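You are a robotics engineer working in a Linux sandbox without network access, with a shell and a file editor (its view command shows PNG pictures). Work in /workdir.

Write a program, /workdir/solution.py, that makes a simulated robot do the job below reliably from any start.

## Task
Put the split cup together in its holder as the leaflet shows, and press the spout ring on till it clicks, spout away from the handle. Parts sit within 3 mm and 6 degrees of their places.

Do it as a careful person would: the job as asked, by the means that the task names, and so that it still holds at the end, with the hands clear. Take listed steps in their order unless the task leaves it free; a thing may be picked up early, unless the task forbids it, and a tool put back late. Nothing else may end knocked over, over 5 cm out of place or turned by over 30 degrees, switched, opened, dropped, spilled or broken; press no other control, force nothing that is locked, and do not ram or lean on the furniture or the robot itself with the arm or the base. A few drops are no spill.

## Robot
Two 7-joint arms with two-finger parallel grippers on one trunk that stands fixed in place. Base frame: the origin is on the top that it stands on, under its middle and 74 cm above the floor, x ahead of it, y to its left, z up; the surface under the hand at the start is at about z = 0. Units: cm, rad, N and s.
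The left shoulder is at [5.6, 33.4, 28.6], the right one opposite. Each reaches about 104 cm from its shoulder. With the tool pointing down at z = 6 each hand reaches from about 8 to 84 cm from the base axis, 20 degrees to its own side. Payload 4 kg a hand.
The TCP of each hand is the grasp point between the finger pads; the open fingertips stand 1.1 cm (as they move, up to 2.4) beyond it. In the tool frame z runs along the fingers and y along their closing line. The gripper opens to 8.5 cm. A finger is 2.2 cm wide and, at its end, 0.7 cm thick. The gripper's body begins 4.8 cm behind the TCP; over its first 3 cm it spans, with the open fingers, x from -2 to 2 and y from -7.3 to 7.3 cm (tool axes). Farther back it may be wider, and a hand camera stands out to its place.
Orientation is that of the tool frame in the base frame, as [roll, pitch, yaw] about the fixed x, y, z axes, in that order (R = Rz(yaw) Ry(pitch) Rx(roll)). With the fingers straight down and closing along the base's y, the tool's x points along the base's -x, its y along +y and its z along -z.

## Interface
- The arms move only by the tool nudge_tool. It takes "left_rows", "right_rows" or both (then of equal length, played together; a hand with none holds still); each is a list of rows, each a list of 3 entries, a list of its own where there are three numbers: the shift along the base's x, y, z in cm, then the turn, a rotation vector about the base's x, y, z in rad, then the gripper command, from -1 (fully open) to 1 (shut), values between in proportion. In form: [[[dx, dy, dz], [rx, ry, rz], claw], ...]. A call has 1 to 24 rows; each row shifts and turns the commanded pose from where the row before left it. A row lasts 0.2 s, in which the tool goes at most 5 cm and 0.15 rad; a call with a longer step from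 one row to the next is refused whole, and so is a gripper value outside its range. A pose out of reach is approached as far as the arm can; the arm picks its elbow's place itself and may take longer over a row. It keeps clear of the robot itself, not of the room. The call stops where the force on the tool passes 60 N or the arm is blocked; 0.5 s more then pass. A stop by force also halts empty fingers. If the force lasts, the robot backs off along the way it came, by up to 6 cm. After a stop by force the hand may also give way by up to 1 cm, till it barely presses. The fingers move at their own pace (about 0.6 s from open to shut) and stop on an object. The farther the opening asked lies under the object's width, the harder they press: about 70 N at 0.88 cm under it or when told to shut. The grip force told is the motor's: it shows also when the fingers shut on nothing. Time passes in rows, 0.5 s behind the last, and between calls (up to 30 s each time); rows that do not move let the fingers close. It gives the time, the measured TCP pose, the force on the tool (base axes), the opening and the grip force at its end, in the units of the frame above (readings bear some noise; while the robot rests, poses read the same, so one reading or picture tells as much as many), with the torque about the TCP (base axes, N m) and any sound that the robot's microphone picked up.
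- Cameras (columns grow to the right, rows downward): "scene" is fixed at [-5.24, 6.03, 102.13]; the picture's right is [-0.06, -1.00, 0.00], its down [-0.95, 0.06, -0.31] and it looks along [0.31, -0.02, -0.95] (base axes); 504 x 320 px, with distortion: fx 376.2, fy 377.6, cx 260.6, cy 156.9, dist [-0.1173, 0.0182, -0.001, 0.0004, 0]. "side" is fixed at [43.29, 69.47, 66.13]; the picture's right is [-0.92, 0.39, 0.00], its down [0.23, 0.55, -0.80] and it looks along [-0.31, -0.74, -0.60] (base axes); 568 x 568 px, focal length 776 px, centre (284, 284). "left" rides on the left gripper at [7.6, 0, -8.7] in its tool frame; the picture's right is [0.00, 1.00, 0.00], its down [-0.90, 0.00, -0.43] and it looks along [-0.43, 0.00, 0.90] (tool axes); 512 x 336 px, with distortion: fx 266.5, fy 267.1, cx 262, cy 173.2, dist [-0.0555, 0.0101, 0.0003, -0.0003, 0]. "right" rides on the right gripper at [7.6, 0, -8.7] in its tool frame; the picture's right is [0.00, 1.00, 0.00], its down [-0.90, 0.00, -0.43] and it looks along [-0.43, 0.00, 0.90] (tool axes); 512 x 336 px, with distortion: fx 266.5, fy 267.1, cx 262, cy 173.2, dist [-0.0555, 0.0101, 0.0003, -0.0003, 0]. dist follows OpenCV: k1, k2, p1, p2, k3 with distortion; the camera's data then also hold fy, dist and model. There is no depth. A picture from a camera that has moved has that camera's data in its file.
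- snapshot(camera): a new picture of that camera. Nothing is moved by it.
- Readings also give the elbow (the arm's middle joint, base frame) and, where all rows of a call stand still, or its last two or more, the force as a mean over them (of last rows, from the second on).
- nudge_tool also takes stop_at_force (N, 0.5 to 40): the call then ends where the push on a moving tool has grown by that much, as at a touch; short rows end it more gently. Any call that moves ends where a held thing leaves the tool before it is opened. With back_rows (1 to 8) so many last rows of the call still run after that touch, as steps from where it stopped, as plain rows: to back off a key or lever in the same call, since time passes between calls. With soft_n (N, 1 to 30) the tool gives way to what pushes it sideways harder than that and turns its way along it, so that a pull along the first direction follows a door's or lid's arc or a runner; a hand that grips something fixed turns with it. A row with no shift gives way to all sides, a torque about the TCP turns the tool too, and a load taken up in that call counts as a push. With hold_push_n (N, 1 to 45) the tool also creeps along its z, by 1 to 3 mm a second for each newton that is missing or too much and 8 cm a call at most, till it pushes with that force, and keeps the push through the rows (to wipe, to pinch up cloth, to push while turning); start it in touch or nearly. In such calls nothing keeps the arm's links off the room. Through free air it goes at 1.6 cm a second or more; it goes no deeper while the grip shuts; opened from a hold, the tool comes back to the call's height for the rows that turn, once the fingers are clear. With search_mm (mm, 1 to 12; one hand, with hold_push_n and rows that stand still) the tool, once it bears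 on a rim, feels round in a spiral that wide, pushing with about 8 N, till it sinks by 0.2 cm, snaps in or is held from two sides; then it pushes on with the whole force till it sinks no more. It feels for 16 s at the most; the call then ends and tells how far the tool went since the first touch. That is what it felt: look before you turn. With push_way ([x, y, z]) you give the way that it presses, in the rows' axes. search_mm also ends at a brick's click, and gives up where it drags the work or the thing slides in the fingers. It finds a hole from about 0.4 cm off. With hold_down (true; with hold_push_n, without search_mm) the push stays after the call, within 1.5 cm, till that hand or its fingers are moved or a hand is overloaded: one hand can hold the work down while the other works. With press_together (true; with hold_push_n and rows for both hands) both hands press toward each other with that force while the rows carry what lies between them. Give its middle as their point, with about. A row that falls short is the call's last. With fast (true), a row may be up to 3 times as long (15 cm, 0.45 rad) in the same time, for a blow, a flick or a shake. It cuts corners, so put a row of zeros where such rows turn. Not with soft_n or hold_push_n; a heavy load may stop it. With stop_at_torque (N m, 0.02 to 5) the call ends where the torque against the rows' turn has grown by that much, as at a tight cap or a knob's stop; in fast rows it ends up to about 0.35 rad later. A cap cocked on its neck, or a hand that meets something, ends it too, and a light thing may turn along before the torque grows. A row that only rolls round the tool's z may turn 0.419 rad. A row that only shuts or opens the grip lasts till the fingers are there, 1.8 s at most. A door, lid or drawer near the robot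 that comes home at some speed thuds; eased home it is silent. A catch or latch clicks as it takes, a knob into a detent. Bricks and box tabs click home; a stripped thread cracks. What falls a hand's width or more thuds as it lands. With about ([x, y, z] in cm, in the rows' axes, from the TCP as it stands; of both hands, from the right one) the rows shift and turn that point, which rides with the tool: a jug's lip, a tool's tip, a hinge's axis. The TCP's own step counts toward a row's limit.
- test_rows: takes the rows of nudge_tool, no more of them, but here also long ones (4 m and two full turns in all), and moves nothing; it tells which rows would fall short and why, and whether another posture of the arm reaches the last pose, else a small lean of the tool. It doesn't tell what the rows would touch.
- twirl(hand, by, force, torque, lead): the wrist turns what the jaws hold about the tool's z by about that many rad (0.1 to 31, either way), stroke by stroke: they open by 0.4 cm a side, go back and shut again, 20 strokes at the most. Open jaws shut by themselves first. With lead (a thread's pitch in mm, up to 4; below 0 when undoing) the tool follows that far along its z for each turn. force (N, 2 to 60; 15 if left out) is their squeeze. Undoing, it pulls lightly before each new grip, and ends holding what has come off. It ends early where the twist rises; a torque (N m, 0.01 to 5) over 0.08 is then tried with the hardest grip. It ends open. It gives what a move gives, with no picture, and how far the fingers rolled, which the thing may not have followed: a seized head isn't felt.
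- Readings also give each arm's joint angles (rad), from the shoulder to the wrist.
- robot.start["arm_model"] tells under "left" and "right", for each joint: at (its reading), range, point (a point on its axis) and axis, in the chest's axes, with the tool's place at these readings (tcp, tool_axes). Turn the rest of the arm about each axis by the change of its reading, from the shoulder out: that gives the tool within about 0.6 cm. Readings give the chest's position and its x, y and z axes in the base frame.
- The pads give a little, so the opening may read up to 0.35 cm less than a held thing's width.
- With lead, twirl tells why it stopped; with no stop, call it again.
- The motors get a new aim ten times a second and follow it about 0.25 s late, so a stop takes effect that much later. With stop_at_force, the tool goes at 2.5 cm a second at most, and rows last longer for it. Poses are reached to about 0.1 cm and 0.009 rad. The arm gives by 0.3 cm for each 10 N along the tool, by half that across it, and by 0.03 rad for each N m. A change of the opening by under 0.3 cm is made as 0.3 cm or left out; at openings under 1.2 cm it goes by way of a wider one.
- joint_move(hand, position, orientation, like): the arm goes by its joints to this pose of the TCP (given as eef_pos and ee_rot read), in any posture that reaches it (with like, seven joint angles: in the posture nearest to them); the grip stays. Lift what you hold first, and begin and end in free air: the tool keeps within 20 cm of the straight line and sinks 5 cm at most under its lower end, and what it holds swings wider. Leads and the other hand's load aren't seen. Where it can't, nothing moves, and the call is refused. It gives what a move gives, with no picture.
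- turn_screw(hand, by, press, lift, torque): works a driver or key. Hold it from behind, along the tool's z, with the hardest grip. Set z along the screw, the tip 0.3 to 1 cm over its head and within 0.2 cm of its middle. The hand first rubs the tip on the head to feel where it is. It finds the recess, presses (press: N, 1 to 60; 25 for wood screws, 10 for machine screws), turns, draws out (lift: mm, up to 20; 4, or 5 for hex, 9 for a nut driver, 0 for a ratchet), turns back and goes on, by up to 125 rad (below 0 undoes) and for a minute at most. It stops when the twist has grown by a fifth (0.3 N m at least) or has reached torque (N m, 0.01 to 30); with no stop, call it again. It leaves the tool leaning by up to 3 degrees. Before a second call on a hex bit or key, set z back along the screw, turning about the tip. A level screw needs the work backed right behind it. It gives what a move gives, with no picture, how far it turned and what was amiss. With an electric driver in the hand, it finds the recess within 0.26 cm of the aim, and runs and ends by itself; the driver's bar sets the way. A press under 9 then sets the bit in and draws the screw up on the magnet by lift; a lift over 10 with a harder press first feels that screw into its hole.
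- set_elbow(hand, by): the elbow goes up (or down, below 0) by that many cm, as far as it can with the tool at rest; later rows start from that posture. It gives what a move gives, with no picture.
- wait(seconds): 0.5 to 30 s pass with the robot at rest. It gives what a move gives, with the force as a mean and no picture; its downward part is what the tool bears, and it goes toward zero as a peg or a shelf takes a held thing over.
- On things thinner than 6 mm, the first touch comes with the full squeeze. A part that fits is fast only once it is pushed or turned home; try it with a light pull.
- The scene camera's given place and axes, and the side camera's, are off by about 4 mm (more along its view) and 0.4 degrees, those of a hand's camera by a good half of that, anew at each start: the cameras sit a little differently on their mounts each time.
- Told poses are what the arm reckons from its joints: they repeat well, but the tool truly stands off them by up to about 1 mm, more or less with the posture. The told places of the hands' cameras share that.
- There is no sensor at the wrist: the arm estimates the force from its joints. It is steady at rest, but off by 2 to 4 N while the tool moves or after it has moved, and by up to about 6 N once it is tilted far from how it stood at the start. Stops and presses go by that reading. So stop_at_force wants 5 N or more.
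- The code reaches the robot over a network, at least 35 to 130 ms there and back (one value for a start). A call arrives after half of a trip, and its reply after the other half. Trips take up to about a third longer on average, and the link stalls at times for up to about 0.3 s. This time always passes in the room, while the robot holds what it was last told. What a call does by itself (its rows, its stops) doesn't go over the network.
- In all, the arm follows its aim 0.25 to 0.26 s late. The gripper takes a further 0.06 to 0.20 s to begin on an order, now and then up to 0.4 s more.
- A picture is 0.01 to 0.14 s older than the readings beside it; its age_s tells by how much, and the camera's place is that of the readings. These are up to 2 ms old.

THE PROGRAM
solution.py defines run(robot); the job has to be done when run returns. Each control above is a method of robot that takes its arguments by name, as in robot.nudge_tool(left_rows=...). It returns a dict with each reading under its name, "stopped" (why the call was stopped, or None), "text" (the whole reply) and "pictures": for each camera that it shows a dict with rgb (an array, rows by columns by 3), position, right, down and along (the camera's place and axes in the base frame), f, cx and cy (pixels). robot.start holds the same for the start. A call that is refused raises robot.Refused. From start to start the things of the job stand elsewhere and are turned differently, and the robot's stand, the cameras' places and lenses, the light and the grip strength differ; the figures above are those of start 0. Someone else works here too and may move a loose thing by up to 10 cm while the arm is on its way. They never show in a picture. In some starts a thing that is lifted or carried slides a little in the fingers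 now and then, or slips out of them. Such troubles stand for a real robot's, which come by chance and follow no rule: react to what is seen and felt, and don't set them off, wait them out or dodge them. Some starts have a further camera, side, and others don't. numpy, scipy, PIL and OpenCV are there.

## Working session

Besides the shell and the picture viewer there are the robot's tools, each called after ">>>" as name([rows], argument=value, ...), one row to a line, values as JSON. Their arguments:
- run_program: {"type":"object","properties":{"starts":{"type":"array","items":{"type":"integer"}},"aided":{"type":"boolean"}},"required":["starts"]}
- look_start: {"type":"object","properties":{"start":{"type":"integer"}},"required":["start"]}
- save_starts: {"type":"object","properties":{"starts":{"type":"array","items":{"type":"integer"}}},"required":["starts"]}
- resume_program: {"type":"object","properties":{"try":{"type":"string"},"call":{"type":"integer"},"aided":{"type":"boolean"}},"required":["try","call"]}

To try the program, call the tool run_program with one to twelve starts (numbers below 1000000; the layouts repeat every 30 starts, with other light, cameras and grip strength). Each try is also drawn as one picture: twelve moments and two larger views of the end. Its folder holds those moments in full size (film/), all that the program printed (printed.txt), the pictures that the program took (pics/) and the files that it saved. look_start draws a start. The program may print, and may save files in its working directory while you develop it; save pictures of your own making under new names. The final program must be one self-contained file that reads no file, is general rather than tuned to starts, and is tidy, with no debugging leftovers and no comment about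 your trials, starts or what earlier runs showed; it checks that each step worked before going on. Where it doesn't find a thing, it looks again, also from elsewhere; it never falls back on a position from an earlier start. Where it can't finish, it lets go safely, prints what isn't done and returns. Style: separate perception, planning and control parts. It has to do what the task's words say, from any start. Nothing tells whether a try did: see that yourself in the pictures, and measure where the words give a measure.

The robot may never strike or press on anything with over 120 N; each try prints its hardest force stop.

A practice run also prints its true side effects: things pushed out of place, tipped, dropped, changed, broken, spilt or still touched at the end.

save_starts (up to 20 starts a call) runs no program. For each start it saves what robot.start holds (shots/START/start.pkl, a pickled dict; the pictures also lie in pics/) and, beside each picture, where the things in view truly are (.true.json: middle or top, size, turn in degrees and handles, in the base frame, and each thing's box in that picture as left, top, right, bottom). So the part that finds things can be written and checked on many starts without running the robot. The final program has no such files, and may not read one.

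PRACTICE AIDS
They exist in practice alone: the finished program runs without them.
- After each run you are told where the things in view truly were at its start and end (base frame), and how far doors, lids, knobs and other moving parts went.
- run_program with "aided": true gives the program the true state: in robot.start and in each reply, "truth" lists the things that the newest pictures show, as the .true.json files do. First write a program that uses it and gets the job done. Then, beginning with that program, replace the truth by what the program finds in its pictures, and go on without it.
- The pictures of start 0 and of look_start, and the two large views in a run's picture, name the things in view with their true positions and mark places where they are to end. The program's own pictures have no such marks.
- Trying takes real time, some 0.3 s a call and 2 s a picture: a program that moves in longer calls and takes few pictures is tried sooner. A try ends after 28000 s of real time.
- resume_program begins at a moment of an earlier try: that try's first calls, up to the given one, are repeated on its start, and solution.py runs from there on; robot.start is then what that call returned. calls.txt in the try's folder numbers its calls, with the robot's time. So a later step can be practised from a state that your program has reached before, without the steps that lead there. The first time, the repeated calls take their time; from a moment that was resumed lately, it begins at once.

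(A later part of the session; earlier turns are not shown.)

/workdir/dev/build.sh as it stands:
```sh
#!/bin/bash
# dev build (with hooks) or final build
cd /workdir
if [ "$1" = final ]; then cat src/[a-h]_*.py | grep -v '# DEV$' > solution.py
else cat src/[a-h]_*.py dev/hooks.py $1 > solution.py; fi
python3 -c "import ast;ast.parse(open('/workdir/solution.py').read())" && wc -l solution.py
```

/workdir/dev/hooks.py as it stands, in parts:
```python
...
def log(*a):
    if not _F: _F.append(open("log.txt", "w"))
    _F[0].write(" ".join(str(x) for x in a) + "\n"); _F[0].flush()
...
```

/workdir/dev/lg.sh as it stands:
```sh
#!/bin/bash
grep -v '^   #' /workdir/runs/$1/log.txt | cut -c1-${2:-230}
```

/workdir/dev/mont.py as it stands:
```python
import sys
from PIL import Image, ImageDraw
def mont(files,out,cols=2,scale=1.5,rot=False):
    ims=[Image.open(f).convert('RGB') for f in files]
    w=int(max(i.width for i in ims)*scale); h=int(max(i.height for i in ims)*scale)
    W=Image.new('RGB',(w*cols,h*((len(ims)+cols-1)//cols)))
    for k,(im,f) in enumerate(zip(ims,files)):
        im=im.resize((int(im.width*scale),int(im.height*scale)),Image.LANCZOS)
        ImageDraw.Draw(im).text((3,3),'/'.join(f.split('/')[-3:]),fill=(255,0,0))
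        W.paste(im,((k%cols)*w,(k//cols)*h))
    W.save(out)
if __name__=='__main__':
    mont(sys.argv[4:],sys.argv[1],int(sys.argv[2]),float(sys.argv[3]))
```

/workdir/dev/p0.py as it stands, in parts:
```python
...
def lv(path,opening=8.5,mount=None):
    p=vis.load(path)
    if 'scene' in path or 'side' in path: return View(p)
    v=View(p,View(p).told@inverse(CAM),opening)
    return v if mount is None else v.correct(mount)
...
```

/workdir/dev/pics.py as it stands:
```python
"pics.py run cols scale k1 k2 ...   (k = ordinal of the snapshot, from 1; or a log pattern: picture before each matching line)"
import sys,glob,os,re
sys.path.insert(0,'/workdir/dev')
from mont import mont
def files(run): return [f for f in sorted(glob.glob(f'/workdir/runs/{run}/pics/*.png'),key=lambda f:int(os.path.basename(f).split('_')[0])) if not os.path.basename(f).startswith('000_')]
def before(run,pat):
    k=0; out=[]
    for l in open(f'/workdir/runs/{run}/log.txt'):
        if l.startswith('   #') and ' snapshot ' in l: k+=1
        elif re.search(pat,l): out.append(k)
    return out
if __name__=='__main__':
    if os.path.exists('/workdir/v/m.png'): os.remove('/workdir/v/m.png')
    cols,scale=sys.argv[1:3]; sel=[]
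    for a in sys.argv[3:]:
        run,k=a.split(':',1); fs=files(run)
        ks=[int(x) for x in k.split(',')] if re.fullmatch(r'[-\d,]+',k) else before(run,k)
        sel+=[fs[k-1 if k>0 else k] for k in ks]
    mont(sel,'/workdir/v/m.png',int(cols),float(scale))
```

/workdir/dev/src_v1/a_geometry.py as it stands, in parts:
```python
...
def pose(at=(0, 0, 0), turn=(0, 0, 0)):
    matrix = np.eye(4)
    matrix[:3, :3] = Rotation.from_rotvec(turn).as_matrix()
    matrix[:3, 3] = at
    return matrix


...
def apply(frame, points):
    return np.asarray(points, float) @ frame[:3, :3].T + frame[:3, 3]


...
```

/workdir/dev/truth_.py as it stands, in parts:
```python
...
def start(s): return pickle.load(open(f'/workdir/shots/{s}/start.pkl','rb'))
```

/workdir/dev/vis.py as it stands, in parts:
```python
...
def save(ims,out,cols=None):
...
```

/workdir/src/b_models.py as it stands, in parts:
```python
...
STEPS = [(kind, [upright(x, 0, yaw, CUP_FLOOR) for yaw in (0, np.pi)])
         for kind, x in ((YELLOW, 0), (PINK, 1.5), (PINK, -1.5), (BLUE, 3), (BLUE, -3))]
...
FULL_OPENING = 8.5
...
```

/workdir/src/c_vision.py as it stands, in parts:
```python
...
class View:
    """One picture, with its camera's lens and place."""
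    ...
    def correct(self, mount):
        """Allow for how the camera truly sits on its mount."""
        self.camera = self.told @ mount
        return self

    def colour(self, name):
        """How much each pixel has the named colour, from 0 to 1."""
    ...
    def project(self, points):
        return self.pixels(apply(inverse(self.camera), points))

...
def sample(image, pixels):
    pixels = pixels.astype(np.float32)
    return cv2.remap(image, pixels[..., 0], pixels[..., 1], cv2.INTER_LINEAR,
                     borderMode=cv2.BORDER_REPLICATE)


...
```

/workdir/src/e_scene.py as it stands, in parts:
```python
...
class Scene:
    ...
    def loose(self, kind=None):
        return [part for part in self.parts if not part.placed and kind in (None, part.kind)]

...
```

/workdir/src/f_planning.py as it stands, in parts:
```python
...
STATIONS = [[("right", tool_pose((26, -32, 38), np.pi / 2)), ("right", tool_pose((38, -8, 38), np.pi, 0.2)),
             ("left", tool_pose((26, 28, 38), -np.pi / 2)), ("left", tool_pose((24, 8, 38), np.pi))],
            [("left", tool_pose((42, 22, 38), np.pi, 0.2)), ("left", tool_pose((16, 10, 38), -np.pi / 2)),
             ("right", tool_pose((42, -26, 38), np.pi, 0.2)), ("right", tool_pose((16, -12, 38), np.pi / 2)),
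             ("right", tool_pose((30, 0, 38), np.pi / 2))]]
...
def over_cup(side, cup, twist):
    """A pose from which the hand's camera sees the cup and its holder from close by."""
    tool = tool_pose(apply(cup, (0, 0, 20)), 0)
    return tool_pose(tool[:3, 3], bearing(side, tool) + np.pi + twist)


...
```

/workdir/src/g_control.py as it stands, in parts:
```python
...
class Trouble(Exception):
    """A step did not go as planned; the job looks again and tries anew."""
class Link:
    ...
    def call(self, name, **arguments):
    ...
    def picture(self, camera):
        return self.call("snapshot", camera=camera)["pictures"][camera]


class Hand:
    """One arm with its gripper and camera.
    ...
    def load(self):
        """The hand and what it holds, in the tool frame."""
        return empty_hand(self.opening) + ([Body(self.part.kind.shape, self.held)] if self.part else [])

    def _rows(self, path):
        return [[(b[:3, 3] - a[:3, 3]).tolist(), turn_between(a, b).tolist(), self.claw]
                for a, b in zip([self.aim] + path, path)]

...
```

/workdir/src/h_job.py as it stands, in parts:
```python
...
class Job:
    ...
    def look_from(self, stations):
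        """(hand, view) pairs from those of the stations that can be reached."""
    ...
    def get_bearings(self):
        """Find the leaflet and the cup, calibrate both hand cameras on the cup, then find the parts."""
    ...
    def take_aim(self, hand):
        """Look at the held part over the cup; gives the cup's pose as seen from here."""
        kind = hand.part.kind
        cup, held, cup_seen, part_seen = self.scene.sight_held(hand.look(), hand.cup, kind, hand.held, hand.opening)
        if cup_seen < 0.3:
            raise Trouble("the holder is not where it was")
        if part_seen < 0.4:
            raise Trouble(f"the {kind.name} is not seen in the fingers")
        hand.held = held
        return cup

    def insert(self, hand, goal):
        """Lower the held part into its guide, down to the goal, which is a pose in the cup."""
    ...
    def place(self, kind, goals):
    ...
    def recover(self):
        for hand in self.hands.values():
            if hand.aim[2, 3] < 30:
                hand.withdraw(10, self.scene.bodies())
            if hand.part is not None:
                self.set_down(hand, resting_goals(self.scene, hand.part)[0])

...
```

View /workdir/v/m.png

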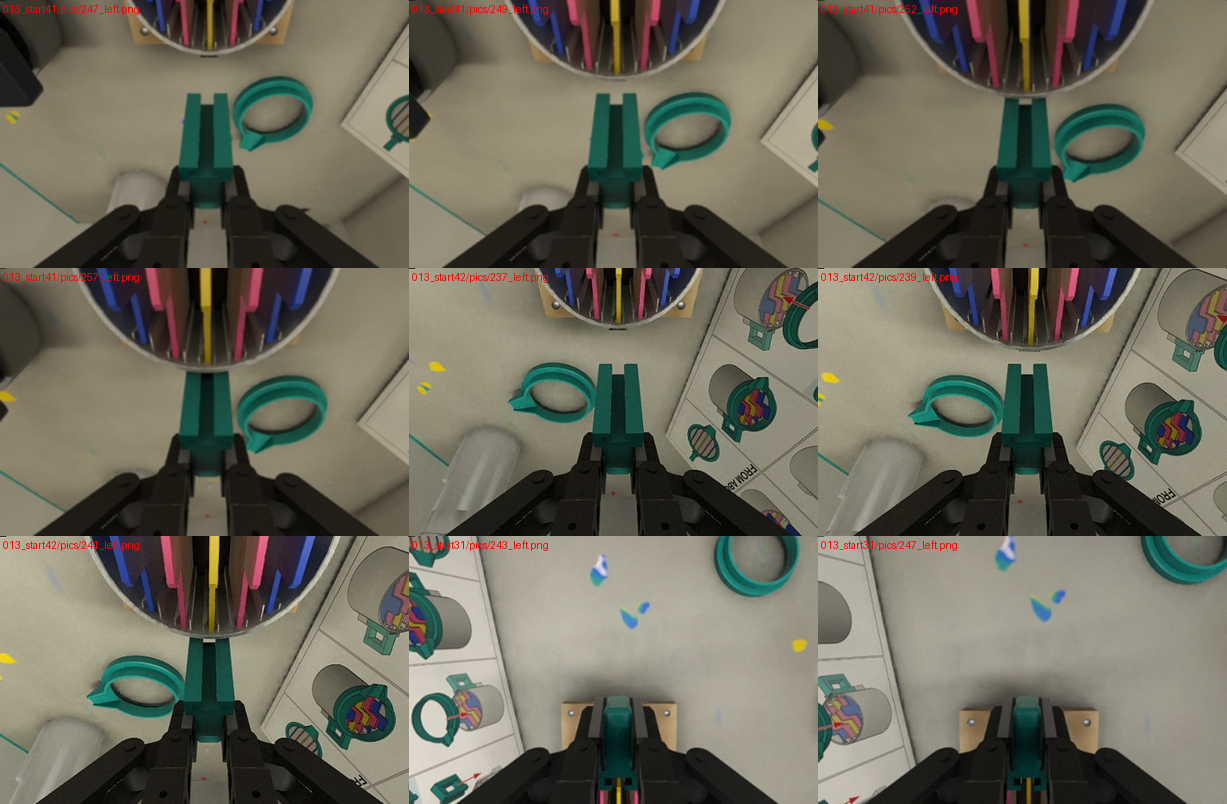

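```bash
cd /workdir && cat shots/0/pics/000_scene.true.json | head -c 1500; echo; cat dev/truth_.py; cat dev/vis.py; ls runs/013_start33/pics | tail -8; cat runs/013_start33/pics/$(ls runs/013_start33/pics | grep json | tail -1)
```

```text
{"time_s": 0.0, "things": [{"name": "medium divider", "centre": [27.1, 17.3, 5.4], "size": [0.3, 8.7, 9.5], "yaw": 179.0, "tilt": 0, "foot_top_z": [0.6, 10.1], "box": [193, 150, 228, 161]}, {"name": "narrow divider", "centre": [20.7, 17.4, 5.4], "size": [0.3, 6.9, 9.5], "yaw": 179.0, "tilt": 0, "foot_top_z": [0.6, 10.1], "box": [196, 173, 225, 182]}, {"name": "wide divider", "centre": [30.3, 17.2, 5.4], "size": [0.3, 9.3, 9.5], "yaw": 179.0, "tilt": 0, "foot_top_z": [0.6, 10.1], "box": [192, 138, 228, 150]}, {"name": "medium divider", "centre": [33.5, 17.2, 5.4], "size": [0.3, 8.7, 9.5], "yaw": 179.0, "tilt": 0, "foot_top_z": [0.6, 10.1], "box": [193, 127, 227, 139]}, {"name": "narrow divider", "centre": [23.9, 17.3, 5.4], "size": [0.3, 6.9, 9.5], "yaw": 179.0, "tilt": 0, "foot_top_z": [0.6, 10.1], "box": [196, 161, 224, 171]}, {"name": "cup handle", "centre": [11.8, 12.8, 2.4], "size": [2.2, 4.4, 4.8], "yaw": 138.0, "tilt": 0, "foot_top_z": [0.0, 4.8], "box": [221, 202, 239, 220]}, {"name": "spout ring", "centre": [22.5, -22.2, 1.2], "size": [10.8, 12.4, 2.4], "yaw": -128.0, "tilt": 0, "foot_top_z": [0.0, 2.4], "box": [336, 146, 373, 185]}, {"name": "cup leaflet", "centre": [48.9, 4.7, 13.3], "size": [42.0, 19.3, 26.5], "yaw": -95.0, "tilt": 0, "foot_top_z": [0.0, 26.5], "box": [163, 18, 337, 119]}, {"name": "split cup", "centre": [20.0, -0.6, 4.6], "size": [10.0, 11.2, 8.0], "yaw": -180.0, "tilt": 0, "foot_top_z": [0.6, 8.6], "box": [257, 155, 299, 198]}, {"name": "divider 
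import json,pickle,glob
import numpy as np
def truth(s):
    out={}
    for f in glob.glob(f'/workdir/shots/{s}/pics/*.true.json'):
        for x in json.load(open(f))['things']:
            out[(x['name'],tuple(x['centre']))]=x
    return list(out.values())
def start(s): return pickle.load(open(f'/workdir/shots/{s}/start.pkl','rb'))
import numpy as np, json, cv2
from PIL import Image
def load(path):
    p=json.load(open(path.replace('.png','.json')))
    for k in ('position','right','down','along'): p[k]=np.array(p[k],float)
    p['rgb']=np.array(Image.open(path).convert('RGB')); return p
def project(p,X):
    X=np.asarray(X,float); d=X-p['position']
    z=d@p['along']; x=d@p['right']/z; y=d@p['down']/z
    k1,k2,p1,p2,k3=p.get('dist',[0]*5)
    r2=x*x+y*y; s=1+r2*(k1+r2*(k2+r2*k3))
    xd=x*s+2*p1*x*y+p2*(r2+2*x*x); yd=y*s+p1*(r2+2*y*y)+2*p2*x*y
    return np.stack([p['f']*xd+p['cx'],p.get('fy',p['f'])*yd+p['cy']],-1)
def rect(p,o,u,v,hu,hv,res=0.012,grid=0.5,interp=cv2.INTER_CUBIC,gain=1):
    "plane through o; image right=u, image up=v"
    o,u,v=map(lambda a:np.array(a,float),(o,u,v))
    a=np.arange(-hu,hu+1e-6,res); b=np.arange(hv,-hv-1e-6,-res)
    X=o+a[None,:,None]*u+b[:,None,None]*v
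    m=project(p,X).astype(np.float32)
    im=cv2.remap(p['rgb'],m[...,0],m[...,1],interp)
    im=np.clip(im*float(gain),0,255).astype(np.uint8)
    if grid:
        ov=im.copy()
        for g in np.arange(-np.floor(hu/grid)*grid,hu,grid):
            c=int(round((g+hu)/res)); cv2.line(ov,(c,0),(c,im.shape[0]),(255,0,0) if abs(g-round(g))<1e-6 else (255,255,0),1)
        for g in np.arange(-np.floor(hv/grid)*grid,hv,grid):
            c=int(round((hv-g)/res)); cv2.line(ov,(0,c),(im.shape[1],c),(255,0,0) if abs(g-round(g))<1e-6 else (255,255,0),1)
        im=cv2.addWeighted(ov,0.35,im,0.65,0)
        for g in range(-int(hu),int(hu)+1): cv2.putText(im,str(g),(int((g+hu)/res)+2,12),0,0.45,(255,0,0),1)
        for g in range(-int(hv),int(hv)+1): cv2.putText(im,str(g),(2,int((hv-g)/res)-2),0,0.45,(255,0,0),1)
    return im
def save(ims,out,cols=None):
    if not isinstance(ims,list): ims=[ims]
    cols=cols or len(ims)
    w=max(i.shape[1] for i in ims)+4; h=max(i.shape[0] for i in ims)+4
    W=np.zeros((h*((len(ims)+cols-1)//cols),w*cols,3),np.uint8)
    for k,i in enumerate(ims):
        if i.ndim==2: i=np.dstack([i]*3)
        W[(k//cols)*h:(k//cols)*h+i.shape[0],(k%cols)*w:(k%cols)*w+i.shape[1]]=i
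    Image.fromarray(W).save(out)
249_left.json
249_left.png
254_right.json
254_right.png
257_right.json
257_right.png
260_right.json
260_right.png
{"position": [29.81, -7.33, 46.81], "right": [-0.9998, -0.0224, 0.0013], "down": [-0.0197, 0.9037, 0.4277], "along": [-0.0108, 0.4276, -0.9039], "f": 266.5, "cx": 262.0, "cy": 173.2, "fy": 267.1, "dist": [-0.0555, 0.0101, 0.0003, -0.0003, 0], "model": "radial", "age_s": 0.043}
```

```bash
cd /workdir && python3 - <<'E'
def sub(f,a,b,n=1):
    s=open(f).read(); assert s.count(a)>=1,(f,a); open(f,'w').write(s.replace(a,b,n))
sub('src/h_job.py','''        if cup_seen < 0.3:
            raise Trouble("the holder is not where it was")
''','''        if cup_seen < 0.3 and 0:
            raise Trouble("the holder is not where it was")
''')
E
cat > dev/e7.py <<'E'

import random
_rows0 = Hand._rows
_D = dict(left=None)
_follow0 = Hand.follow
def _follow(self, path, **o):
    if _D['left'] is not None and self.part is not None:
        if _D['left'] < len(path):
            k = _D['left']; _D['left'] = None
            rows = self._rows(path[:k + 4])
            for r in rows[k:]: r[2] = 1 - 2 * (self.opening + 1.0) / FULL_OPENING
            self.claw = rows[-1][2]
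            self.link.call("nudge_tool", **{self.side + "_rows": rows[:24]})
            self.aim = self.tool; self.part = None
            raise Trouble("DROPPED")
        _D['left'] -= len(path)
    return _follow0(self, path, **o)
Hand.follow = _follow
def run(robot):
    job = Job(robot); job.get_bearings(); sc = job.scene
    rnd = random.Random(int(robot.start['left_joint angles'][0] * 1e6) + int(robot.start['pictures']['scene']['rgb'].sum()))
    drops = set(rnd.sample(range(5), 2)) | {5} | ({6} if rnd.random() < 0.5 else set())
    last = []
    _look = Hand.look
    def look(self):
        p = self.link.picture(self.side)
        last.append((self.side, dict(p), self.tool, self.opening, self.mount, self.link.readings.get('truth')))
        return View(p, self.tool, self.opening).correct(self.mount)
    Hand.look = look
    for n, (kind, goals) in enumerate(STEPS):
        if n > max(drops): break
        _D['left'] = rnd.randint(2, 20 if n < 5 else 16) if n in drops else None
        k = _D['left']
        before = {p: p.where for p in sc.parts}
        try:
            job.place(kind, goals)
        except Trouble as t:
            log("TROUBLE", t)
            lost = [p for p in sc.loose(kind) if p.where is None]
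            if str(t) != "DROPPED" or not lost: 
                job.recover(); continue
            job.recover(); del last[:]
            job.look_from(STATIONS[0]); far = list(last); del last[:]
            name = {'yellow divider': 'wide divider', 'pink divider': 'medium divider', 'blue divider': 'narrow divider', 'handle': 'cup handle', 'spout ring': 'spout ring'}[kind.name]
            tr = {tuple(t['centre']): t for l in far for t in l[5] if t['name'] == name}
            known = [apply(p.where, (0, 0, 4.75)) for p in sc.parts if p.kind is kind and p.where is not None]
            t = max(tr.values(), key=lambda t: min([np.linalg.norm(k - t['centre']) for k in known] + [99])) if tr else None
            print(n, k, t and {a: t[a] for a in ('centre', 'yaw', 'tilt', 'foot_top_z')})
            if t:
                side = 'left' if t['centre'][1] > 0 else 'right'
                job.look_from([(side, over_cup(side, pose((*t['centre'][:2], 3)), tw)) for tw in (-1.8, 0, 1.8)])
            _pk.dump(dict(n=n, far=far, near=list(last), truth=t, leaflet=sc.leaflet, cup=sc.cup, rack=sc.rack, lost=sc.parts.index(lost[0]),
                          parts=[(p.where, p.racked, p.placed) for p in sc.parts]), open(f'drop{n}.pkl', 'wb'))
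            lost[0].placed = True
E
dev/build.sh dev/e7.py
```

```text
1546 solution.py
```

>>> run_program(starts=[44,45,46,47,48,49,50,51,52,53], aided=true)

```text
start 44: the program ran to its end; ended at 375 s after 259 calls; force stops 0; side effects: none; picture: runs/014_start44/film.png
truly, at the start (base frame, cm): medium divider middle [28.3, 12.3, 5.4], turned 151.0 degrees; narrow divider middle [22.7, 15.5, 5.4], turned 151.0 degrees; wide divider middle [31.1, 10.8, 5.4], turned 151.0 degrees; medium divider middle [33.9, 9.2, 5.4], turned 151.0 degrees; narrow divider middle [25.5, 13.9, 5.4], turned 151.0 degrees; cup handle middle [46.4, -14.2, 2.4], turned 34.0 degrees; spout ring middle [16.0, -12.0, 1.2], turned -179.0 degrees; split cup middle [35.0, -5.6, 4.6], turned -180.0 degrees; cup leaflet middle [64.7, -5.2, 13.3], turned -87.0 degrees; divider rack middle [28.3, 12.3, 1.3], turned -119.0 degrees
truly, at the end (base frame, cm): medium divider middle [33.4, -5.0, 5.8], turned -180.0 degrees; narrow divider middle [37.9, -5.0, 5.8], turned -180.0 degrees; wide divider middle [22.3, -0.9, 1.1], turned -180.0 degrees; medium divider middle [40.0, 7.1, 1.5], turned -26.0 degrees; narrow divider middle [32.0, -5.0, 5.8], turned -180.0 degrees; cup handle middle [46.6, -9.3, 1.0], turned 12.0 degrees; spout ring middle [16.0, -12.0, 1.2], turned -179.0 degrees; split cup middle [34.9, -5.6, 4.6], turned -180.0 degrees; cup leaflet middle [64.7, -5.2, 13.3], turned -87.0 degrees; divider rack middle [28.3, 12.3, 1.3], turned -119.0 degrees
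0 11 {'centre': [22.3, -0.9, 1.1], 'yaw': -180.0, 'tilt': 99, 'foot_top_z': [-0.3, 2.5]}
1 11 {'centre': [40.0, 7.1, 1.5], 'yaw': -26.0, 'tilt': 105, 'foot_top_z': [-0.4, 3.3]}
5 4 {'centre': [46.6, -9.3, 1.0], 'yaw': 12.0, 'tilt': 90, 'foot_top_z': [-0.3, 2.3]}

start 45: the program crashed; ended at 150 s after 94 calls; force stops 0; side effects: none; picture: runs/014_start45/film.png
truly, at the start (base frame, cm): medium divider middle [22.1, 26.4, 5.4], turned -180.0 degrees; narrow divider middle [15.7, 26.3, 5.4], turned -180.0 degrees; wide divider middle [25.3, 26.4, 5.4], turned -180.0 degrees; medium divider middle [28.5, 26.4, 5.4], turned -180.0 degrees; narrow divider middle [18.9, 26.4, 5.4], turned -180.0 degrees; cup handle middle [41.5, 4.1, 2.4], turned -176.0 degrees; spout ring middle [35.5, -16.3, 1.2], turned -28.0 degrees; cup leaflet middle [55.3, 0.7, 13.3], turned -90.0 degrees; split cup middle [30.0, 4.4, 4.6], turned -180.0 degrees; divider rack middle [22.1, 26.4, 1.3], turned -90.0 degrees
truly, at the end (base frame, cm): medium divider middle [22.1, 26.2, 5.4], turned -180.0 degrees; narrow divider middle [15.7, 26.3, 5.4], turned -180.0 degrees; wide divider middle [30.0, 5.1, 5.8], turned 180.0 degrees; medium divider middle [28.5, 26.4, 5.4], turned -180.0 degrees; narrow divider middle [18.9, 26.4, 5.4], turned -180.0 degrees; cup handle middle [41.5, 4.1, 2.4], turned -176.0 degrees; spout ring middle [35.5, -16.3, 1.2], turned -28.0 degrees; divider rack middle [22.1, 26.4, 1.3], turned -90.0 degrees; split cup middle [30.0, 4.5, 4.6], turned 180.0 degrees
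Traceback (most recent call last):
  File "solution.py", line 1528, in run
    job.place(kind, goals)
    ~~~~~~~~~^^^^^^^^^^^^^
  File "solution.py", line 1399, in place
    plan = self.fetch(kind, [self.scene.cup @ goal for goal in goals])
  File "solution.py", line 1337, in fetch
    self.pick(plan)
    ~~~~~~~~~^^^^^^
  File "solution.py", line 1324, in pick
    hand.withdraw(7, self.scene.bodies())
    ~~~~~~~~~~~~~^^^^^^^^^^^^^^^^^^^^^^^^
  File "solution.py", line 1172, in withdraw
    self.reach(way_out(self.aim, self.load, obstacles, length), 1.0)
    ~~~~~~~~~~^^^^^^^^^^^^^^^^^^^^^^^^^^^^^^^^^^^^^^^^^^^^^^^^^^^^^^
  File "solution.py", line 1159, in reach
    stopped = self.move(goal, step, **options)
  File "solution.py", line 1155, in move
    return self.follow(between(self.aim, goal, step=step), **options)
           ~~~~~~~~~~~^^^^^^^^^^^^^^^^^^^^^^^^^^^^^^^^^^^^^^^^^^^^^^^
  File "solution.py", line 1507, in _follow
    raise Trouble("DROPPED")
<run_path>.Trouble: DROPPED

During handling of the above exception, another exception occurred:

Traceback (most recent call last):
  File "solution.py", line 1535, in run
    job.look_from(STATIONS[0]); far = list(last); del last[:]
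    ~~~~~~~~~~~~~^^^^^^^^^^^^^
  File "solution.py", line 1232, in look_from
    hand = self.take(side)
  File "solution.py", line 1225, in take
    self.park(hand)
    ~~~~~~~~~^^^^^^
  File "solution.py", line 1219, in park
    hand.travel(PARKED[hand.side], self.scene.bodies())
    ~~~~~~~~~~~^^^^^^^^^^^^^^^^^^^^^^^^^^^^^^^^^^^^^^^^
  File "solution.py", line 1183, in travel
    raise Trouble(f"the {self.side} hand has no way to {goal[:3, 3].round(1)}")
<run_path>.Trouble: the right hand has no way to [ 32. -42.  38.]

start 46: the program ran to its end; ended at 450 s after 303 calls; force stops 0; side effects: none; picture: runs/014_start46/film.png
truly, at the start (base frame, cm): medium divider middle [25.7, 18.7, 5.4], turned 177.0 degrees; narrow divider middle [19.3, 19.0, 5.4], turned 177.0 degrees; wide divider middle [28.9, 18.5, 5.4], turned 177.0 degrees; medium divider middle [32.1, 18.3, 5.4], turned 177.0 degrees; narrow divider middle [22.5, 18.9, 5.4], turned 177.0 degrees; cup handle middle [20.5, -16.4, 2.4], turned 87.0 degrees; spout ring middle [24.8, -33.8, 1.2], turned -58.0 degrees; cup leaflet middle [50.2, -6.4, 13.3], turned -94.0 degrees; split cup middle [25.0, -5.6, 4.6], turned -180.0 degrees; divider rack middle [25.7, 18.7, 1.3], turned -93.0 degrees
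truly, at the end (base frame, cm): medium divider middle [26.5, -5.0, 5.8], turned -180.0 degrees; narrow divider middle [28.0, -5.0, 5.8], turned -180.0 degrees; wide divider middle [33.9, 8.6, 0.2], turned -112.0 degrees; medium divider middle [23.5, -5.0, 5.8], turned 180.0 degrees; narrow divider middle [18.5, 9.6, 0.2], turned 164.0 degrees; cup handle middle [17.7, -23.5, 1.0], turned 25.0 degrees; spout ring middle [24.1, -20.3, 1.2], turned -123.0 degrees; split cup middle [25.0, -5.6, 4.6], turned -180.0 degrees; cup leaflet middle [50.2, -6.4, 13.3], turned -94.0 degrees; divider rack middle [25.7, 18.7, 1.3], turned -93.0 degrees
0 16 {'centre': [33.9, 8.6, 0.2], 'yaw': -112.0, 'tilt': 90, 'foot_top_z': [0.0, 0.3]}
4 14 {'centre': [18.5, 9.6, 0.2], 'yaw': 164.0, 'tilt': 90, 'foot_top_z': [0.0, 0.3]}
5 14 {'centre': [17.7, -23.5, 1.0], 'yaw': 25.0, 'tilt': 90, 'foot_top_z': [-0.3, 2.3]}
6 16 {'centre': [24.1, -20.3, 1.2], 'yaw': -123.0, 'tilt': 0, 'foot_top_z': [0.0, 2.4]}

start 47: the program ran to its end; ended at 393 s after 258 calls; force stops 0; side effects: none; picture: runs/014_start47/film.png
truly, at the start (base frame, cm): medium divider middle [23.9, 23.3, 5.4], turned -156.0 degrees; narrow divider middle [18.1, 20.6, 5.4], turned -156.0 degrees; wide divider middle [26.8, 24.6, 5.4], turned -156.0 degrees; medium divider middle [29.8, 25.9, 5.4], turned -156.0 degrees; narrow divider middle [21.0, 22.0, 5.4], turned -156.0 degrees; cup handle middle [27.6, -21.9, 2.4], turned 117.0 degrees; spout ring middle [34.0, -35.8, 1.2], turned -81.0 degrees; cup leaflet middle [55.0, -4.2, 13.3], turned -90.0 degrees; split cup middle [25.0, -5.6, 4.6], turned -180.0 degrees; divider rack middle [23.9, 23.3, 1.3], turned -66.0 degrees
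truly, at the end (base frame, cm): medium divider middle [34.7, 16.2, 0.2], turned 113.0 degrees; narrow divider middle [28.1, -5.0, 5.8], turned 180.0 degrees; wide divider middle [24.0, 5.8, 1.3], turned -90.0 degrees; medium divider middle [23.5, -5.0, 5.8], turned 180.0 degrees; narrow divider middle [22.0, -4.9, 5.8], turned 180.0 degrees; cup handle middle [15.2, -38.2, 2.2], turned 158.0 degrees; spout ring middle [34.0, -35.8, 1.2], turned -81.0 degrees; divider rack middle [23.9, 23.3, 1.3], turned -66.0 degrees
0 15 {'centre': [24.0, 5.8, 1.3], 'yaw': -90.0, 'tilt': 93, 'foot_top_z': [-0.1, 2.8]}
1 6 {'centre': [34.7, 16.2, 0.2], 'yaw': 113.0, 'tilt': 90, 'foot_top_z': [0.0, 0.3]}
5 9 {'centre': [15.2, -38.2, 2.2], 'yaw': 158.0, 'tilt': 90, 'foot_top_z': [0.0, 4.4]}

start 48: the program ran to its end; ended at 277 s after 186 calls; force stops 0; side effects: none; picture: runs/014_start48/film.png
truly, at the start (base frame, cm): medium divider middle [34.3, 30.1, 5.4], turned -156.0 degrees; narrow divider middle [28.5, 27.5, 5.4], turned -156.0 degrees; wide divider middle [37.3, 31.4, 5.4], turned -156.0 degrees; medium divider middle [40.2, 32.7, 5.4], turned -156.0 degrees; narrow divider middle [31.4, 28.8, 5.4], turned -156.0 degrees; cup handle middle [40.4, 2.3, 2.4], turned 163.0 degrees; spout ring middle [28.8, -27.3, 1.2], turned -40.0 degrees; split cup middle [30.0, 9.4, 4.6], turned -180.0 degrees; cup leaflet middle [57.7, -3.9, 13.3], turned -96.0 degrees; divider rack middle [34.3, 30.1, 1.3], turned -66.0 degrees
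truly, at the end (base frame, cm): medium divider middle [41.4, 21.6, 0.2], turned -95.0 degrees; narrow divider middle [28.5, 27.5, 5.4], turned -156.0 degrees; wide divider middle [37.3, 31.4, 5.4], turned -156.0 degrees; medium divider middle [28.6, 10.0, 5.8], turned 180.0 degrees; narrow divider middle [31.4, 28.8, 5.4], turned -156.0 degrees; cup handle middle [30.0, -12.9, 1.0], turned 14.0 degrees; spout ring middle [28.8, -27.3, 1.2], turned -40.0 degrees; split cup middle [30.1, 9.4, 4.6], turned 180.0 degrees; cup leaflet middle [57.7, -3.9, 13.3], turned -96.0 degrees; divider rack middle [34.3, 30.1, 1.3], turned -66.0 degrees
1 16 {'centre': [41.4, 21.6, 0.2], 'yaw': -95.0, 'tilt': 90, 'foot_top_z': [0.0, 0.3]}
5 9 {'centre': [30.0, -12.9, 1.0], 'yaw': 14.0, 'tilt': 90, 'foot_top_z': [-0.3, 2.3]}

start 49: the program ran to its end; ended at 399 s after 255 calls; force stops 0; side effects: none; picture: runs/014_start49/film.png
truly, at the start (base frame, cm): medium divider middle [35.2, 21.1, 5.4], turned 154.0 degrees; narrow divider middle [29.4, 24.0, 5.4], turned 154.0 degrees; wide divider middle [38.0, 19.7, 5.4], turned 154.0 degrees; medium divider middle [40.9, 18.3, 5.4], turned 154.0 degrees; narrow divider middle [32.3, 22.5, 5.4], turned 154.0 degrees; cup handle middle [14.0, 0.9, 2.4], turned 80.0 degrees; spout ring middle [33.6, -23.8, 1.2], turned -76.0 degrees; cup leaflet middle [57.8, -6.1, 13.3], turned -92.0 degrees; split cup middle [30.0, -0.6, 4.6], turned -180.0 degrees; divider rack middle [35.2, 21.1, 1.3], turned -116.0 degrees
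truly, at the end (base frame, cm): medium divider middle [31.5, 0.0, 5.8], turned -180.0 degrees; narrow divider middle [38.9, 7.9, 1.4], turned 38.0 degrees; wide divider middle [30.1, -0.1, 5.8], turned -180.0 degrees; medium divider middle [7.3, 20.6, 0.2], turned 125.0 degrees; narrow divider middle [27.0, -0.1, 5.8], turned -180.0 degrees; cup handle middle [14.2, 11.4, 1.0], turned 132.0 degrees; spout ring middle [33.6, -23.8, 1.2], turned -76.0 degrees; split cup middle [30.1, -0.6, 4.6], turned -180.0 degrees; divider rack middle [35.2, 21.1, 1.3], turned -116.0 degrees
2 18 {'centre': [7.3, 20.6, 0.2], 'yaw': 125.0, 'tilt': 90, 'foot_top_z': [0.0, 0.3]}
3 18 {'centre': [38.9, 7.9, 1.4], 'yaw': 38.0, 'tilt': 90, 'foot_top_z': [0.0, 2.9]}
5 9 {'centre': [14.2, 11.4, 1.0], 'yaw': 132.0, 'tilt': 90, 'foot_top_z': [-0.3, 2.3]}

start 50: the program ran to its end; ended at 463 s after 304 calls; force stops 0; side effects: none; picture: runs/014_start50/film.png
truly, at the start (base frame, cm): medium divider middle [26.3, 24.0, 5.4], turned -173.0 degrees; narrow divider middle [19.9, 23.2, 5.4], turned -173.0 degrees; wide divider middle [29.4, 24.4, 5.4], turned -173.0 degrees; medium divider middle [32.6, 24.8, 5.4], turned -173.0 degrees; narrow divider middle [23.1, 23.6, 5.4], turned -173.0 degrees; cup handle middle [13.1, 10.9, 2.4], turned -58.0 degrees; spout ring middle [32.3, -5.7, 1.2], turned -96.0 degrees; split cup middle [25.0, 9.4, 4.6], turned -180.0 degrees; cup leaflet middle [55.6, 15.1, 13.3], turned -90.0 degrees; divider rack middle [26.3, 24.0, 1.3], turned -83.0 degrees
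truly, at the end (base frame, cm): medium divider middle [26.5, 10.1, 5.8], turned 180.0 degrees; narrow divider middle [28.0, 10.1, 5.8], turned 180.0 degrees; wide divider middle [25.0, 10.0, 5.8], turned 180.0 degrees; medium divider middle [26.7, 0.0, 1.7], turned -70.0 degrees; narrow divider middle [23.5, 20.8, 5.5], turned -173.0 degrees; cup handle middle [13.5, 19.8, 2.2], turned -141.0 degrees; spout ring middle [33.6, -7.0, 1.2], turned -93.0 degrees; split cup middle [25.0, 9.5, 4.6], turned 180.0 degrees; cup leaflet middle [55.6, 15.1, 13.3], turned -90.0 degrees; divider rack middle [26.3, 24.0, 1.3], turned -83.0 degrees
2 18 {'centre': [24.7, 10.4, 10.3], 'yaw': 180.0, 'tilt': 51, 'foot_top_z': [4.5, 16.0]}
4 5 {'centre': [23.5, 20.8, 5.5], 'yaw': -173.0, 'tilt': 67, 'foot_top_z': [0.4, 10.5]}
5 9 {'centre': [13.5, 19.8, 2.2], 'yaw': -141.0, 'tilt': 90, 'foot_top_z': [0.0, 4.4]}
6 3 {'centre': [33.6, -7.0, 1.2], 'yaw': -93.0, 'tilt': 0, 'foot_top_z': [0.0, 2.4]}

start 51: the program ran to its end; ended at 340 s after 228 calls; force stops 0; side effects: none; picture: runs/014_start51/film.png
truly, at the start (base frame, cm): medium divider middle [25.4, 29.2, 5.4], turned -162.0 degrees; narrow divider middle [19.3, 27.3, 5.4], turned -162.0 degrees; wide divider middle [28.4, 30.2, 5.4], turned -162.0 degrees; medium divider middle [31.5, 31.2, 5.4], turned -162.0 degrees; narrow divider middle [22.4, 28.3, 5.4], turned -162.0 degrees; cup handle middle [40.7, -12.8, 2.4], turned 63.0 degrees; spout ring middle [31.6, -29.6, 1.2], turned -150.0 degrees; split cup middle [35.0, 4.4, 4.6], turned -180.0 degrees; cup leaflet middle [57.6, 5.4, 13.3], turned -81.0 degrees; divider rack middle [25.4, 29.2, 1.3], turned -72.0 degrees
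truly, at the end (base frame, cm): medium divider middle [33.4, 5.0, 5.8], turned -180.0 degrees; narrow divider middle [6.7, 59.2, 0.2], turned -170.0 degrees; wide divider middle [35.0, 5.1, 5.8], turned -180.0 degrees; medium divider middle [31.5, 31.2, 5.4], turned -162.0 degrees; narrow divider middle [32.0, 5.1, 5.8], turned -180.0 degrees; cup handle middle [22.8, -1.8, 1.0], turned -91.0 degrees; spout ring middle [31.6, -29.6, 1.2], turned -150.0 degrees; split cup middle [35.0, 4.4, 4.6], turned -180.0 degrees; cup leaflet middle [57.6, 5.4, 13.3], turned -81.0 degrees; divider rack middle [25.4, 29.2, 1.3], turned -72.0 degrees
3 12 {'centre': [6.7, 59.2, 0.2], 'yaw': -170.0, 'tilt': 90, 'foot_top_z': [0.0, 0.3]}
5 13 {'centre': [22.8, -1.8, 1.0], 'yaw': -91.0, 'tilt': 90, 'foot_top_z': [-0.3, 2.3]}

start 52: the program ran to its end; ended at 361 s after 248 calls; force stops 0; side effects: none; picture: runs/014_start52/film.png
truly, at the start (base frame, cm): medium divider middle [25.7, 19.7, 5.4], turned -148.0 degrees; narrow divider middle [20.2, 16.3, 5.4], turned -148.0 degrees; wide divider middle [28.4, 21.3, 5.4], turned -148.0 degrees; medium divider middle [31.1, 23.0, 5.4], turned -148.0 degrees; narrow divider middle [23.0, 18.0, 5.4], turned -148.0 degrees; cup handle middle [44.0, 6.6, 2.4], turned -82.0 degrees; spout ring middle [35.3, -18.9, 1.2], turned -34.0 degrees; split cup middle [30.0, -0.6, 4.6], turned -180.0 degrees; cup leaflet middle [59.0, -4.9, 13.3], turned -88.0 degrees; divider rack middle [25.7, 19.7, 1.3], turned -58.0 degrees
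truly, at the end (base frame, cm): medium divider middle [28.5, 0.1, 5.8], turned 180.0 degrees; narrow divider middle [33.1, 0.1, 5.8], turned 180.0 degrees; wide divider middle [30.1, 0.1, 5.8], turned 180.0 degrees; medium divider middle [29.1, 12.0, 1.9], turned 122.0 degrees; narrow divider middle [27.6, 21.6, 2.8], turned -145.0 degrees; cup handle middle [45.3, -2.3, 1.0], turned -28.0 degrees; spout ring middle [35.3, -18.9, 1.2], turned -34.0 degrees; cup leaflet middle [59.0, -4.9, 13.3], turned -88.0 degrees; split cup middle [30.1, -0.5, 4.6], turned 180.0 degrees; divider rack middle [25.7, 19.7, 1.3], turned -58.0 degrees
1 17 {'centre': [29.1, 12.0, 1.9], 'yaw': 122.0, 'tilt': 76, 'foot_top_z': [0.0, 3.8]}
4 11 {'centre': [27.6, 21.6, 2.8], 'yaw': -145.0, 'tilt': 90, 'foot_top_z': [2.6, 2.9]}
5 12 {'centre': [45.3, -2.3, 1.0], 'yaw': -28.0, 'tilt': 90, 'foot_top_z': [-0.3, 2.3]}

start 53: the program ran to its end; ended at 393 s after 251 calls; force stops 0; side effects: none; picture: runs/014_start53/film.png
truly, at the start (base frame, cm): medium divider middle [29.6, 23.4, 5.4], turned -180.0 degrees; narrow divider middle [23.2, 23.3, 5.4], turned -180.0 degrees; wide divider middle [32.8, 23.4, 5.4], turned -180.0 degrees; medium divider middle [36.0, 23.4, 5.4], turned -180.0 degrees; narrow divider middle [26.4, 23.4, 5.4], turned -180.0 degrees; cup handle middle [8.4, -16.0, 2.4], turned -72.0 degrees; spout ring middle [29.5, -21.0, 1.2], turned -149.0 degrees; cup leaflet middle [51.7, -0.1, 13.3], turned -95.0 degrees; split cup middle [25.0, 4.4, 4.6], turned -180.0 degrees; divider rack middle [29.6, 23.4, 1.3], turned -90.0 degrees
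truly, at the end (base frame, cm): medium divider middle [24.0, 4.3, 8.3], turned -173.0 degrees; narrow divider middle [30.6, 16.8, 2.7], turned -90.0 degrees; wide divider middle [24.9, 5.0, 5.8], turned -180.0 degrees; medium divider middle [36.3, 23.1, 5.4], turned -180.0 degrees; narrow divider middle [22.0, 5.0, 5.8], turned -180.0 degrees; cup handle middle [24.1, -10.9, 1.0], turned -79.0 degrees; spout ring middle [29.5, -21.0, 1.2], turned -149.0 degrees; split cup middle [24.9, 4.4, 4.6], turned -180.0 degrees; cup leaflet middle [51.7, -0.1, 13.3], turned -95.0 degrees; divider rack middle [29.6, 23.4, 1.3], turned -90.0 degrees
2 18 {'centre': [24.1, 4.3, 8.3], 'yaw': -174.0, 'tilt': 69, 'foot_top_z': [2.5, 14.1]}
3 15 {'centre': [30.6, 16.8, 2.7], 'yaw': -90.0, 'tilt': 85, 'foot_top_z': [2.0, 3.3]}
5 11 {'centre': [24.1, -10.9, 1.0], 'yaw': -79.0, 'tilt': 90, 'foot_top_z': [-0.3, 2.3]}
```

```bash
cd /workdir && python3 - <<'E'
import pickle,glob,sys,numpy as np,cv2
sys.path.insert(0,'dev'); import vis
ims=[]
for f in sorted(glob.glob('runs/014*/drop*.pkl')):
    d=pickle.load(open(f,'rb'))
    if d['n']>4: continue
    L=d['near'] or d['far']
    l=L[min(1,len(L)-1)] if d['near'] else L[2]
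    p=l[1]; c=vis.project({k:(np.array(v) if k in('position','right','down','along') else v) for k,v in p.items()},np.array(d['truth']['centre']))
    im=cv2.getRectSubPix(np.ascontiguousarray(p['rgb']),(240,220),tuple(map(float,np.clip(c,(120,110),(392,226)))))
    cv2.putText(im,f.split('start')[1].replace('/drop','-')[:-4]+' n%d'%len(d['near']),(2,12),0,0.45,(255,0,0),1); ims.append(im)
vis.save(ims,'v/m.png',6); print(len(ims))
E
grep -n "TROUBLE" -B4 runs/014_start45/log.txt | cut -c1-250; grep TROUBLE runs/014_start48/log.txt runs/014_start51/log.txt
```

```text
16
77-   #80 t139.6 right n1 d[ 0.11 -0.04  0.01] g0.01  -> [22.18, 26.39, 10.6] [-3.14, 0.014, 0.002] F[0.6, -1.0, 0.2] T[0.18, 0.07, -0.08] w4.24 j7 -1.482 
78-   #81 t141.3 right n1 d[0. 0. 0.] g1.00  -> [22.16, 26.47, 10.65] [3.139, 0.019, 0.002] F[-2.5, -1.4, -0.8] T[-0.01, -0.51, -0.21] w2.4 j7 -1.477 
79-   #82 t142.7 right n4 d[0. 0. 3.] g1.00  -> [22.21, 26.43, 13.68] [3.14, 0.019, 0.002] F[-2.5, -0.8, -0.8] T[0.04, -0.29, -0.15] w2.4 j7 -1.466 
80-   #83 t145.2 right n7 d[0. 0. 7.] g0.20  -> [22.14, 26.41, 20.63] [3.14, 0.019, 0.002] F[-0.4, 0.1, -0.4] T[0.05, -0.07, -0.1] w3.36 j7 -1.456 ['heard: thud']
81:TROUBLE DROPPED
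runs/014_start48/log.txt:TROUBLE the yellow divider is not where it was
runs/014_start48/log.txt:TROUBLE DROPPED
runs/014_start48/log.txt:TROUBLE the blue divider is not where it was
runs/014_start48/log.txt:TROUBLE the blue divider is not where it was
runs/014_start48/log.txt:TROUBLE DROPPED
runs/014_start51/log.txt:TROUBLE DROPPED
runs/014_start51/log.txt:TROUBLE DROPPED
runs/014_start51/log.txt:TROUBLE DROPPED
```

View /workdir/v/m.png

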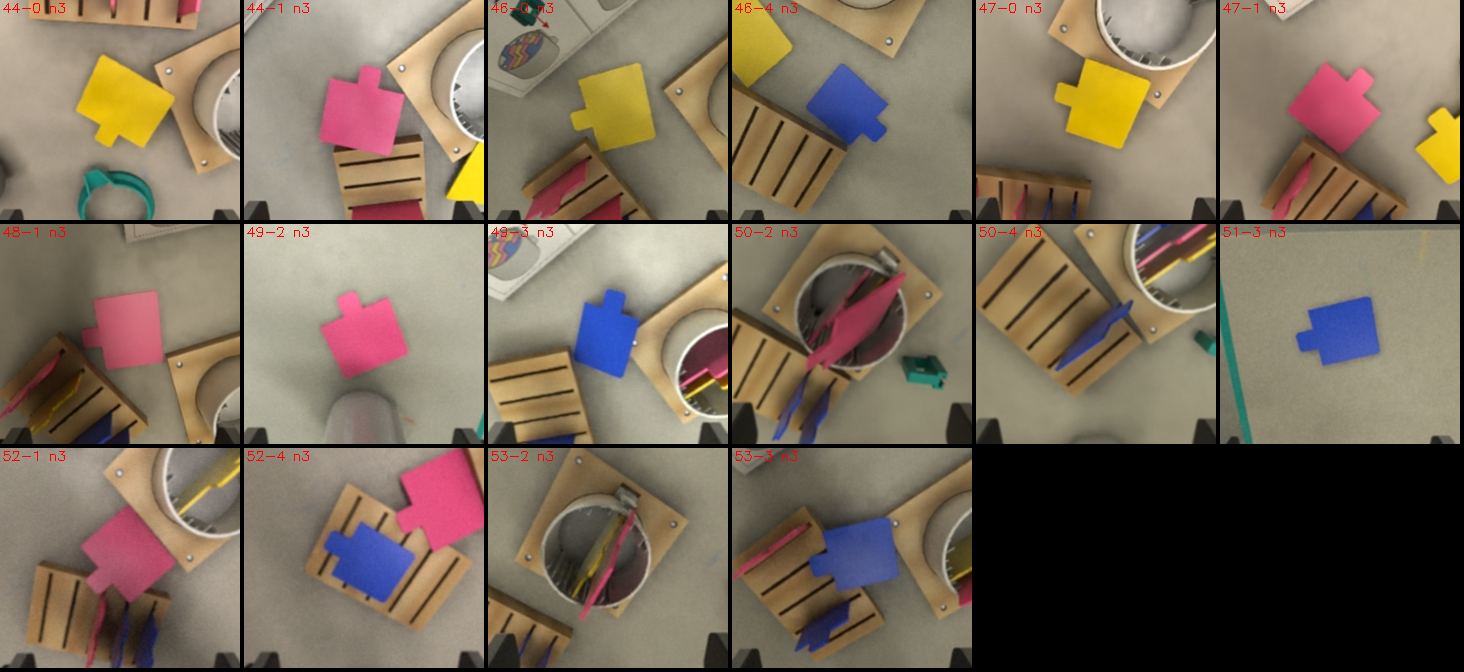

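```bash
cd /workdir && tail -n +81 runs/014_start45/log.txt | cut -c1-420; echo; dev/lg.sh 014_start48 200 | grep -B2 "not where"; python3 dev/pics.py 3 0.8 '014_start48:not where'
```

```text
TROUBLE DROPPED
   #84 t147.8 right n10 d[ 0.  0. 10.] g0.20  -> [22.11, 26.37, 30.68] [3.141, 0.018, 0.003] F[-0.4, -1.3, 0.2] T[0.07, -0.09, -0.18] w3.36 j7 -1.408 
   #85 t149.2 right n1 d[0. 0. 0.] g-1.00  -> [22.16, 26.41, 30.65] [3.14, 0.019, 0.004] F[-1.7, -1.7, 0.1] T[0.33, -0.43, -0.05] w8.52 j7 -1.407 
   #86 test right hand would fall short: row 2 (row 2: joint 6 at its end (1 is at the shoulder); short by 0.8 cm and 0.0 rad; another posture of the arm reaches the last pose)
   #87 test right hand would fall short: row 2, 3 (row 2: joint 6 at its end (1 is at the shoulder); short by 0.8 cm and 0.0 rad; another posture of the arm reaches the last pose)
   #88 test right hand would fall short: row 2, 3, 4 (row 2: joint 6 at its end (1 is at the shoulder); short by 0.9 cm and 0.0 rad; another posture of the arm reaches the last pose)
STATION the right hand has no way to [ 26. -32.  38.]
   #89 test right hand would fall short: row 2 (row 2: joint 6 at its end (1 is at the shoulder); short by 0.8 cm and 0.0 rad; another posture of the arm reaches the last pose)
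   #90 test right hand would fall short: row 2, 3 (row 2: joint 6 at its end (1 is at the shoulder); short by 0.8 cm and 0.0 rad; another posture of the arm reaches the last pose)
   #91 test right hand would fall short: row 2, 3, 4 (row 2: joint 6 at its end (1 is at the shoulder); short by 0.9 cm and 0.0 rad; another posture of the arm reaches the last pose)
STATION the right hand has no way to [38. -8. 38.]
   #92 test right hand would fall short: row 2 (row 2: joint 6 at its end (1 is at the shoulder); short by 0.8 cm and 0.0 rad; another posture of the arm reaches the last pose)
   #93 test right hand would fall short: row 2, 3 (row 2: joint 6 at its end (1 is at the shoulder); short by 0.8 cm and 0.0 rad; another posture of the arm reaches the last pose)
   #94 test right hand would fall short: row 2, 3, 4 (row 2: joint 6 at its end (1 is at the shoulder); short by 0.9 cm and 0.0 rad; another posture of the arm reaches the last pose)

PLAN left 0.0 yellow divider [37.31 31.33  0.53  0.27 -0.3  24.17] grip [  0.     0.    10.16 180.    -0.     0.  ] 4.2
FOLLOW yellow divider [0.44] [37.56 31.47  0.52  0.32  0.41 23.71] was [37.31 31.33  0.53  0.27 -0.3  24.17]
TROUBLE the yellow divider is not where it was
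--
FOLLOW blue divider [0.65] [28.63 27.48  0.54 -0.1  -0.34 24.02] was [28.58 27.41  0.53  0.04  0.05 23.23]
FOLLOW blue divider [0.49] [28.44 27.55  0.53  0.43  0.06 25.84] was [28.63 27.48  0.54 -0.1  -0.34 24.02]
TROUBLE the blue divider is not where it was
--
FOLLOW blue divider [0.69] [28.67 27.55  0.55  0.   -0.78 24.14] was [28.63 27.48  0.54 -0.1  -0.34 24.02]
FOLLOW blue divider [0.47] [28.68 27.53  0.55 -0.14 -1.1  25.97] was [28.67 27.55  0.55  0.   -0.78 24.14]
TROUBLE the blue divider is not where it was
```

View /workdir/v/m.png

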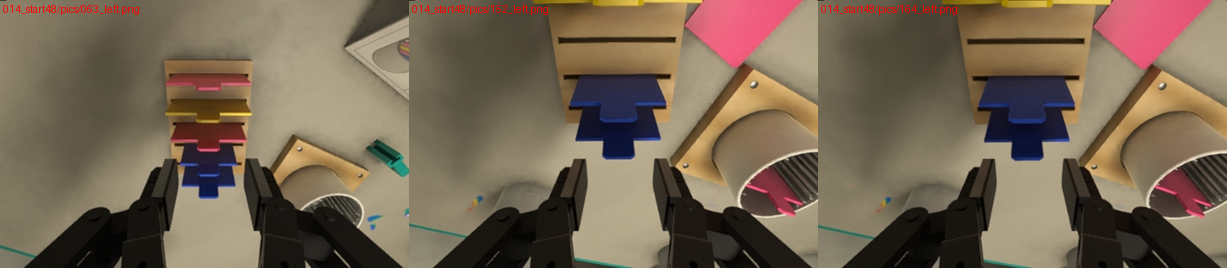

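```bash
cd /workdir/dev && cat > t11.py <<'E'
from p0 import *
from pics import files,before
ims=[]
for run,k in (('014_start48',before('014_start48','not where')[0]),('013_start39',before('013_start39','^AIM')[2]),('013_start32',before('013_start32','^PLACED')[0])):
    v=lv(files(run)[k-1],4.2)
    c=(slice(30,270),slice(140,380))
    ims+=[np.clip(v.image[c],0,255).astype(np.uint8),(v.colour('yellow')[c]*255).astype(np.uint8),(v.colour('wood')[c]*255).astype(np.uint8),np.clip(v._hsv[c][...,1]*255,0,255).astype(np.uint8),np.clip(v._hsv[c][...,0]*4,0,255).astype(np.uint8)]
vis.save(ims,'../v/m.png',5)
E
python3 t11.py
```

```text
(no output)
```

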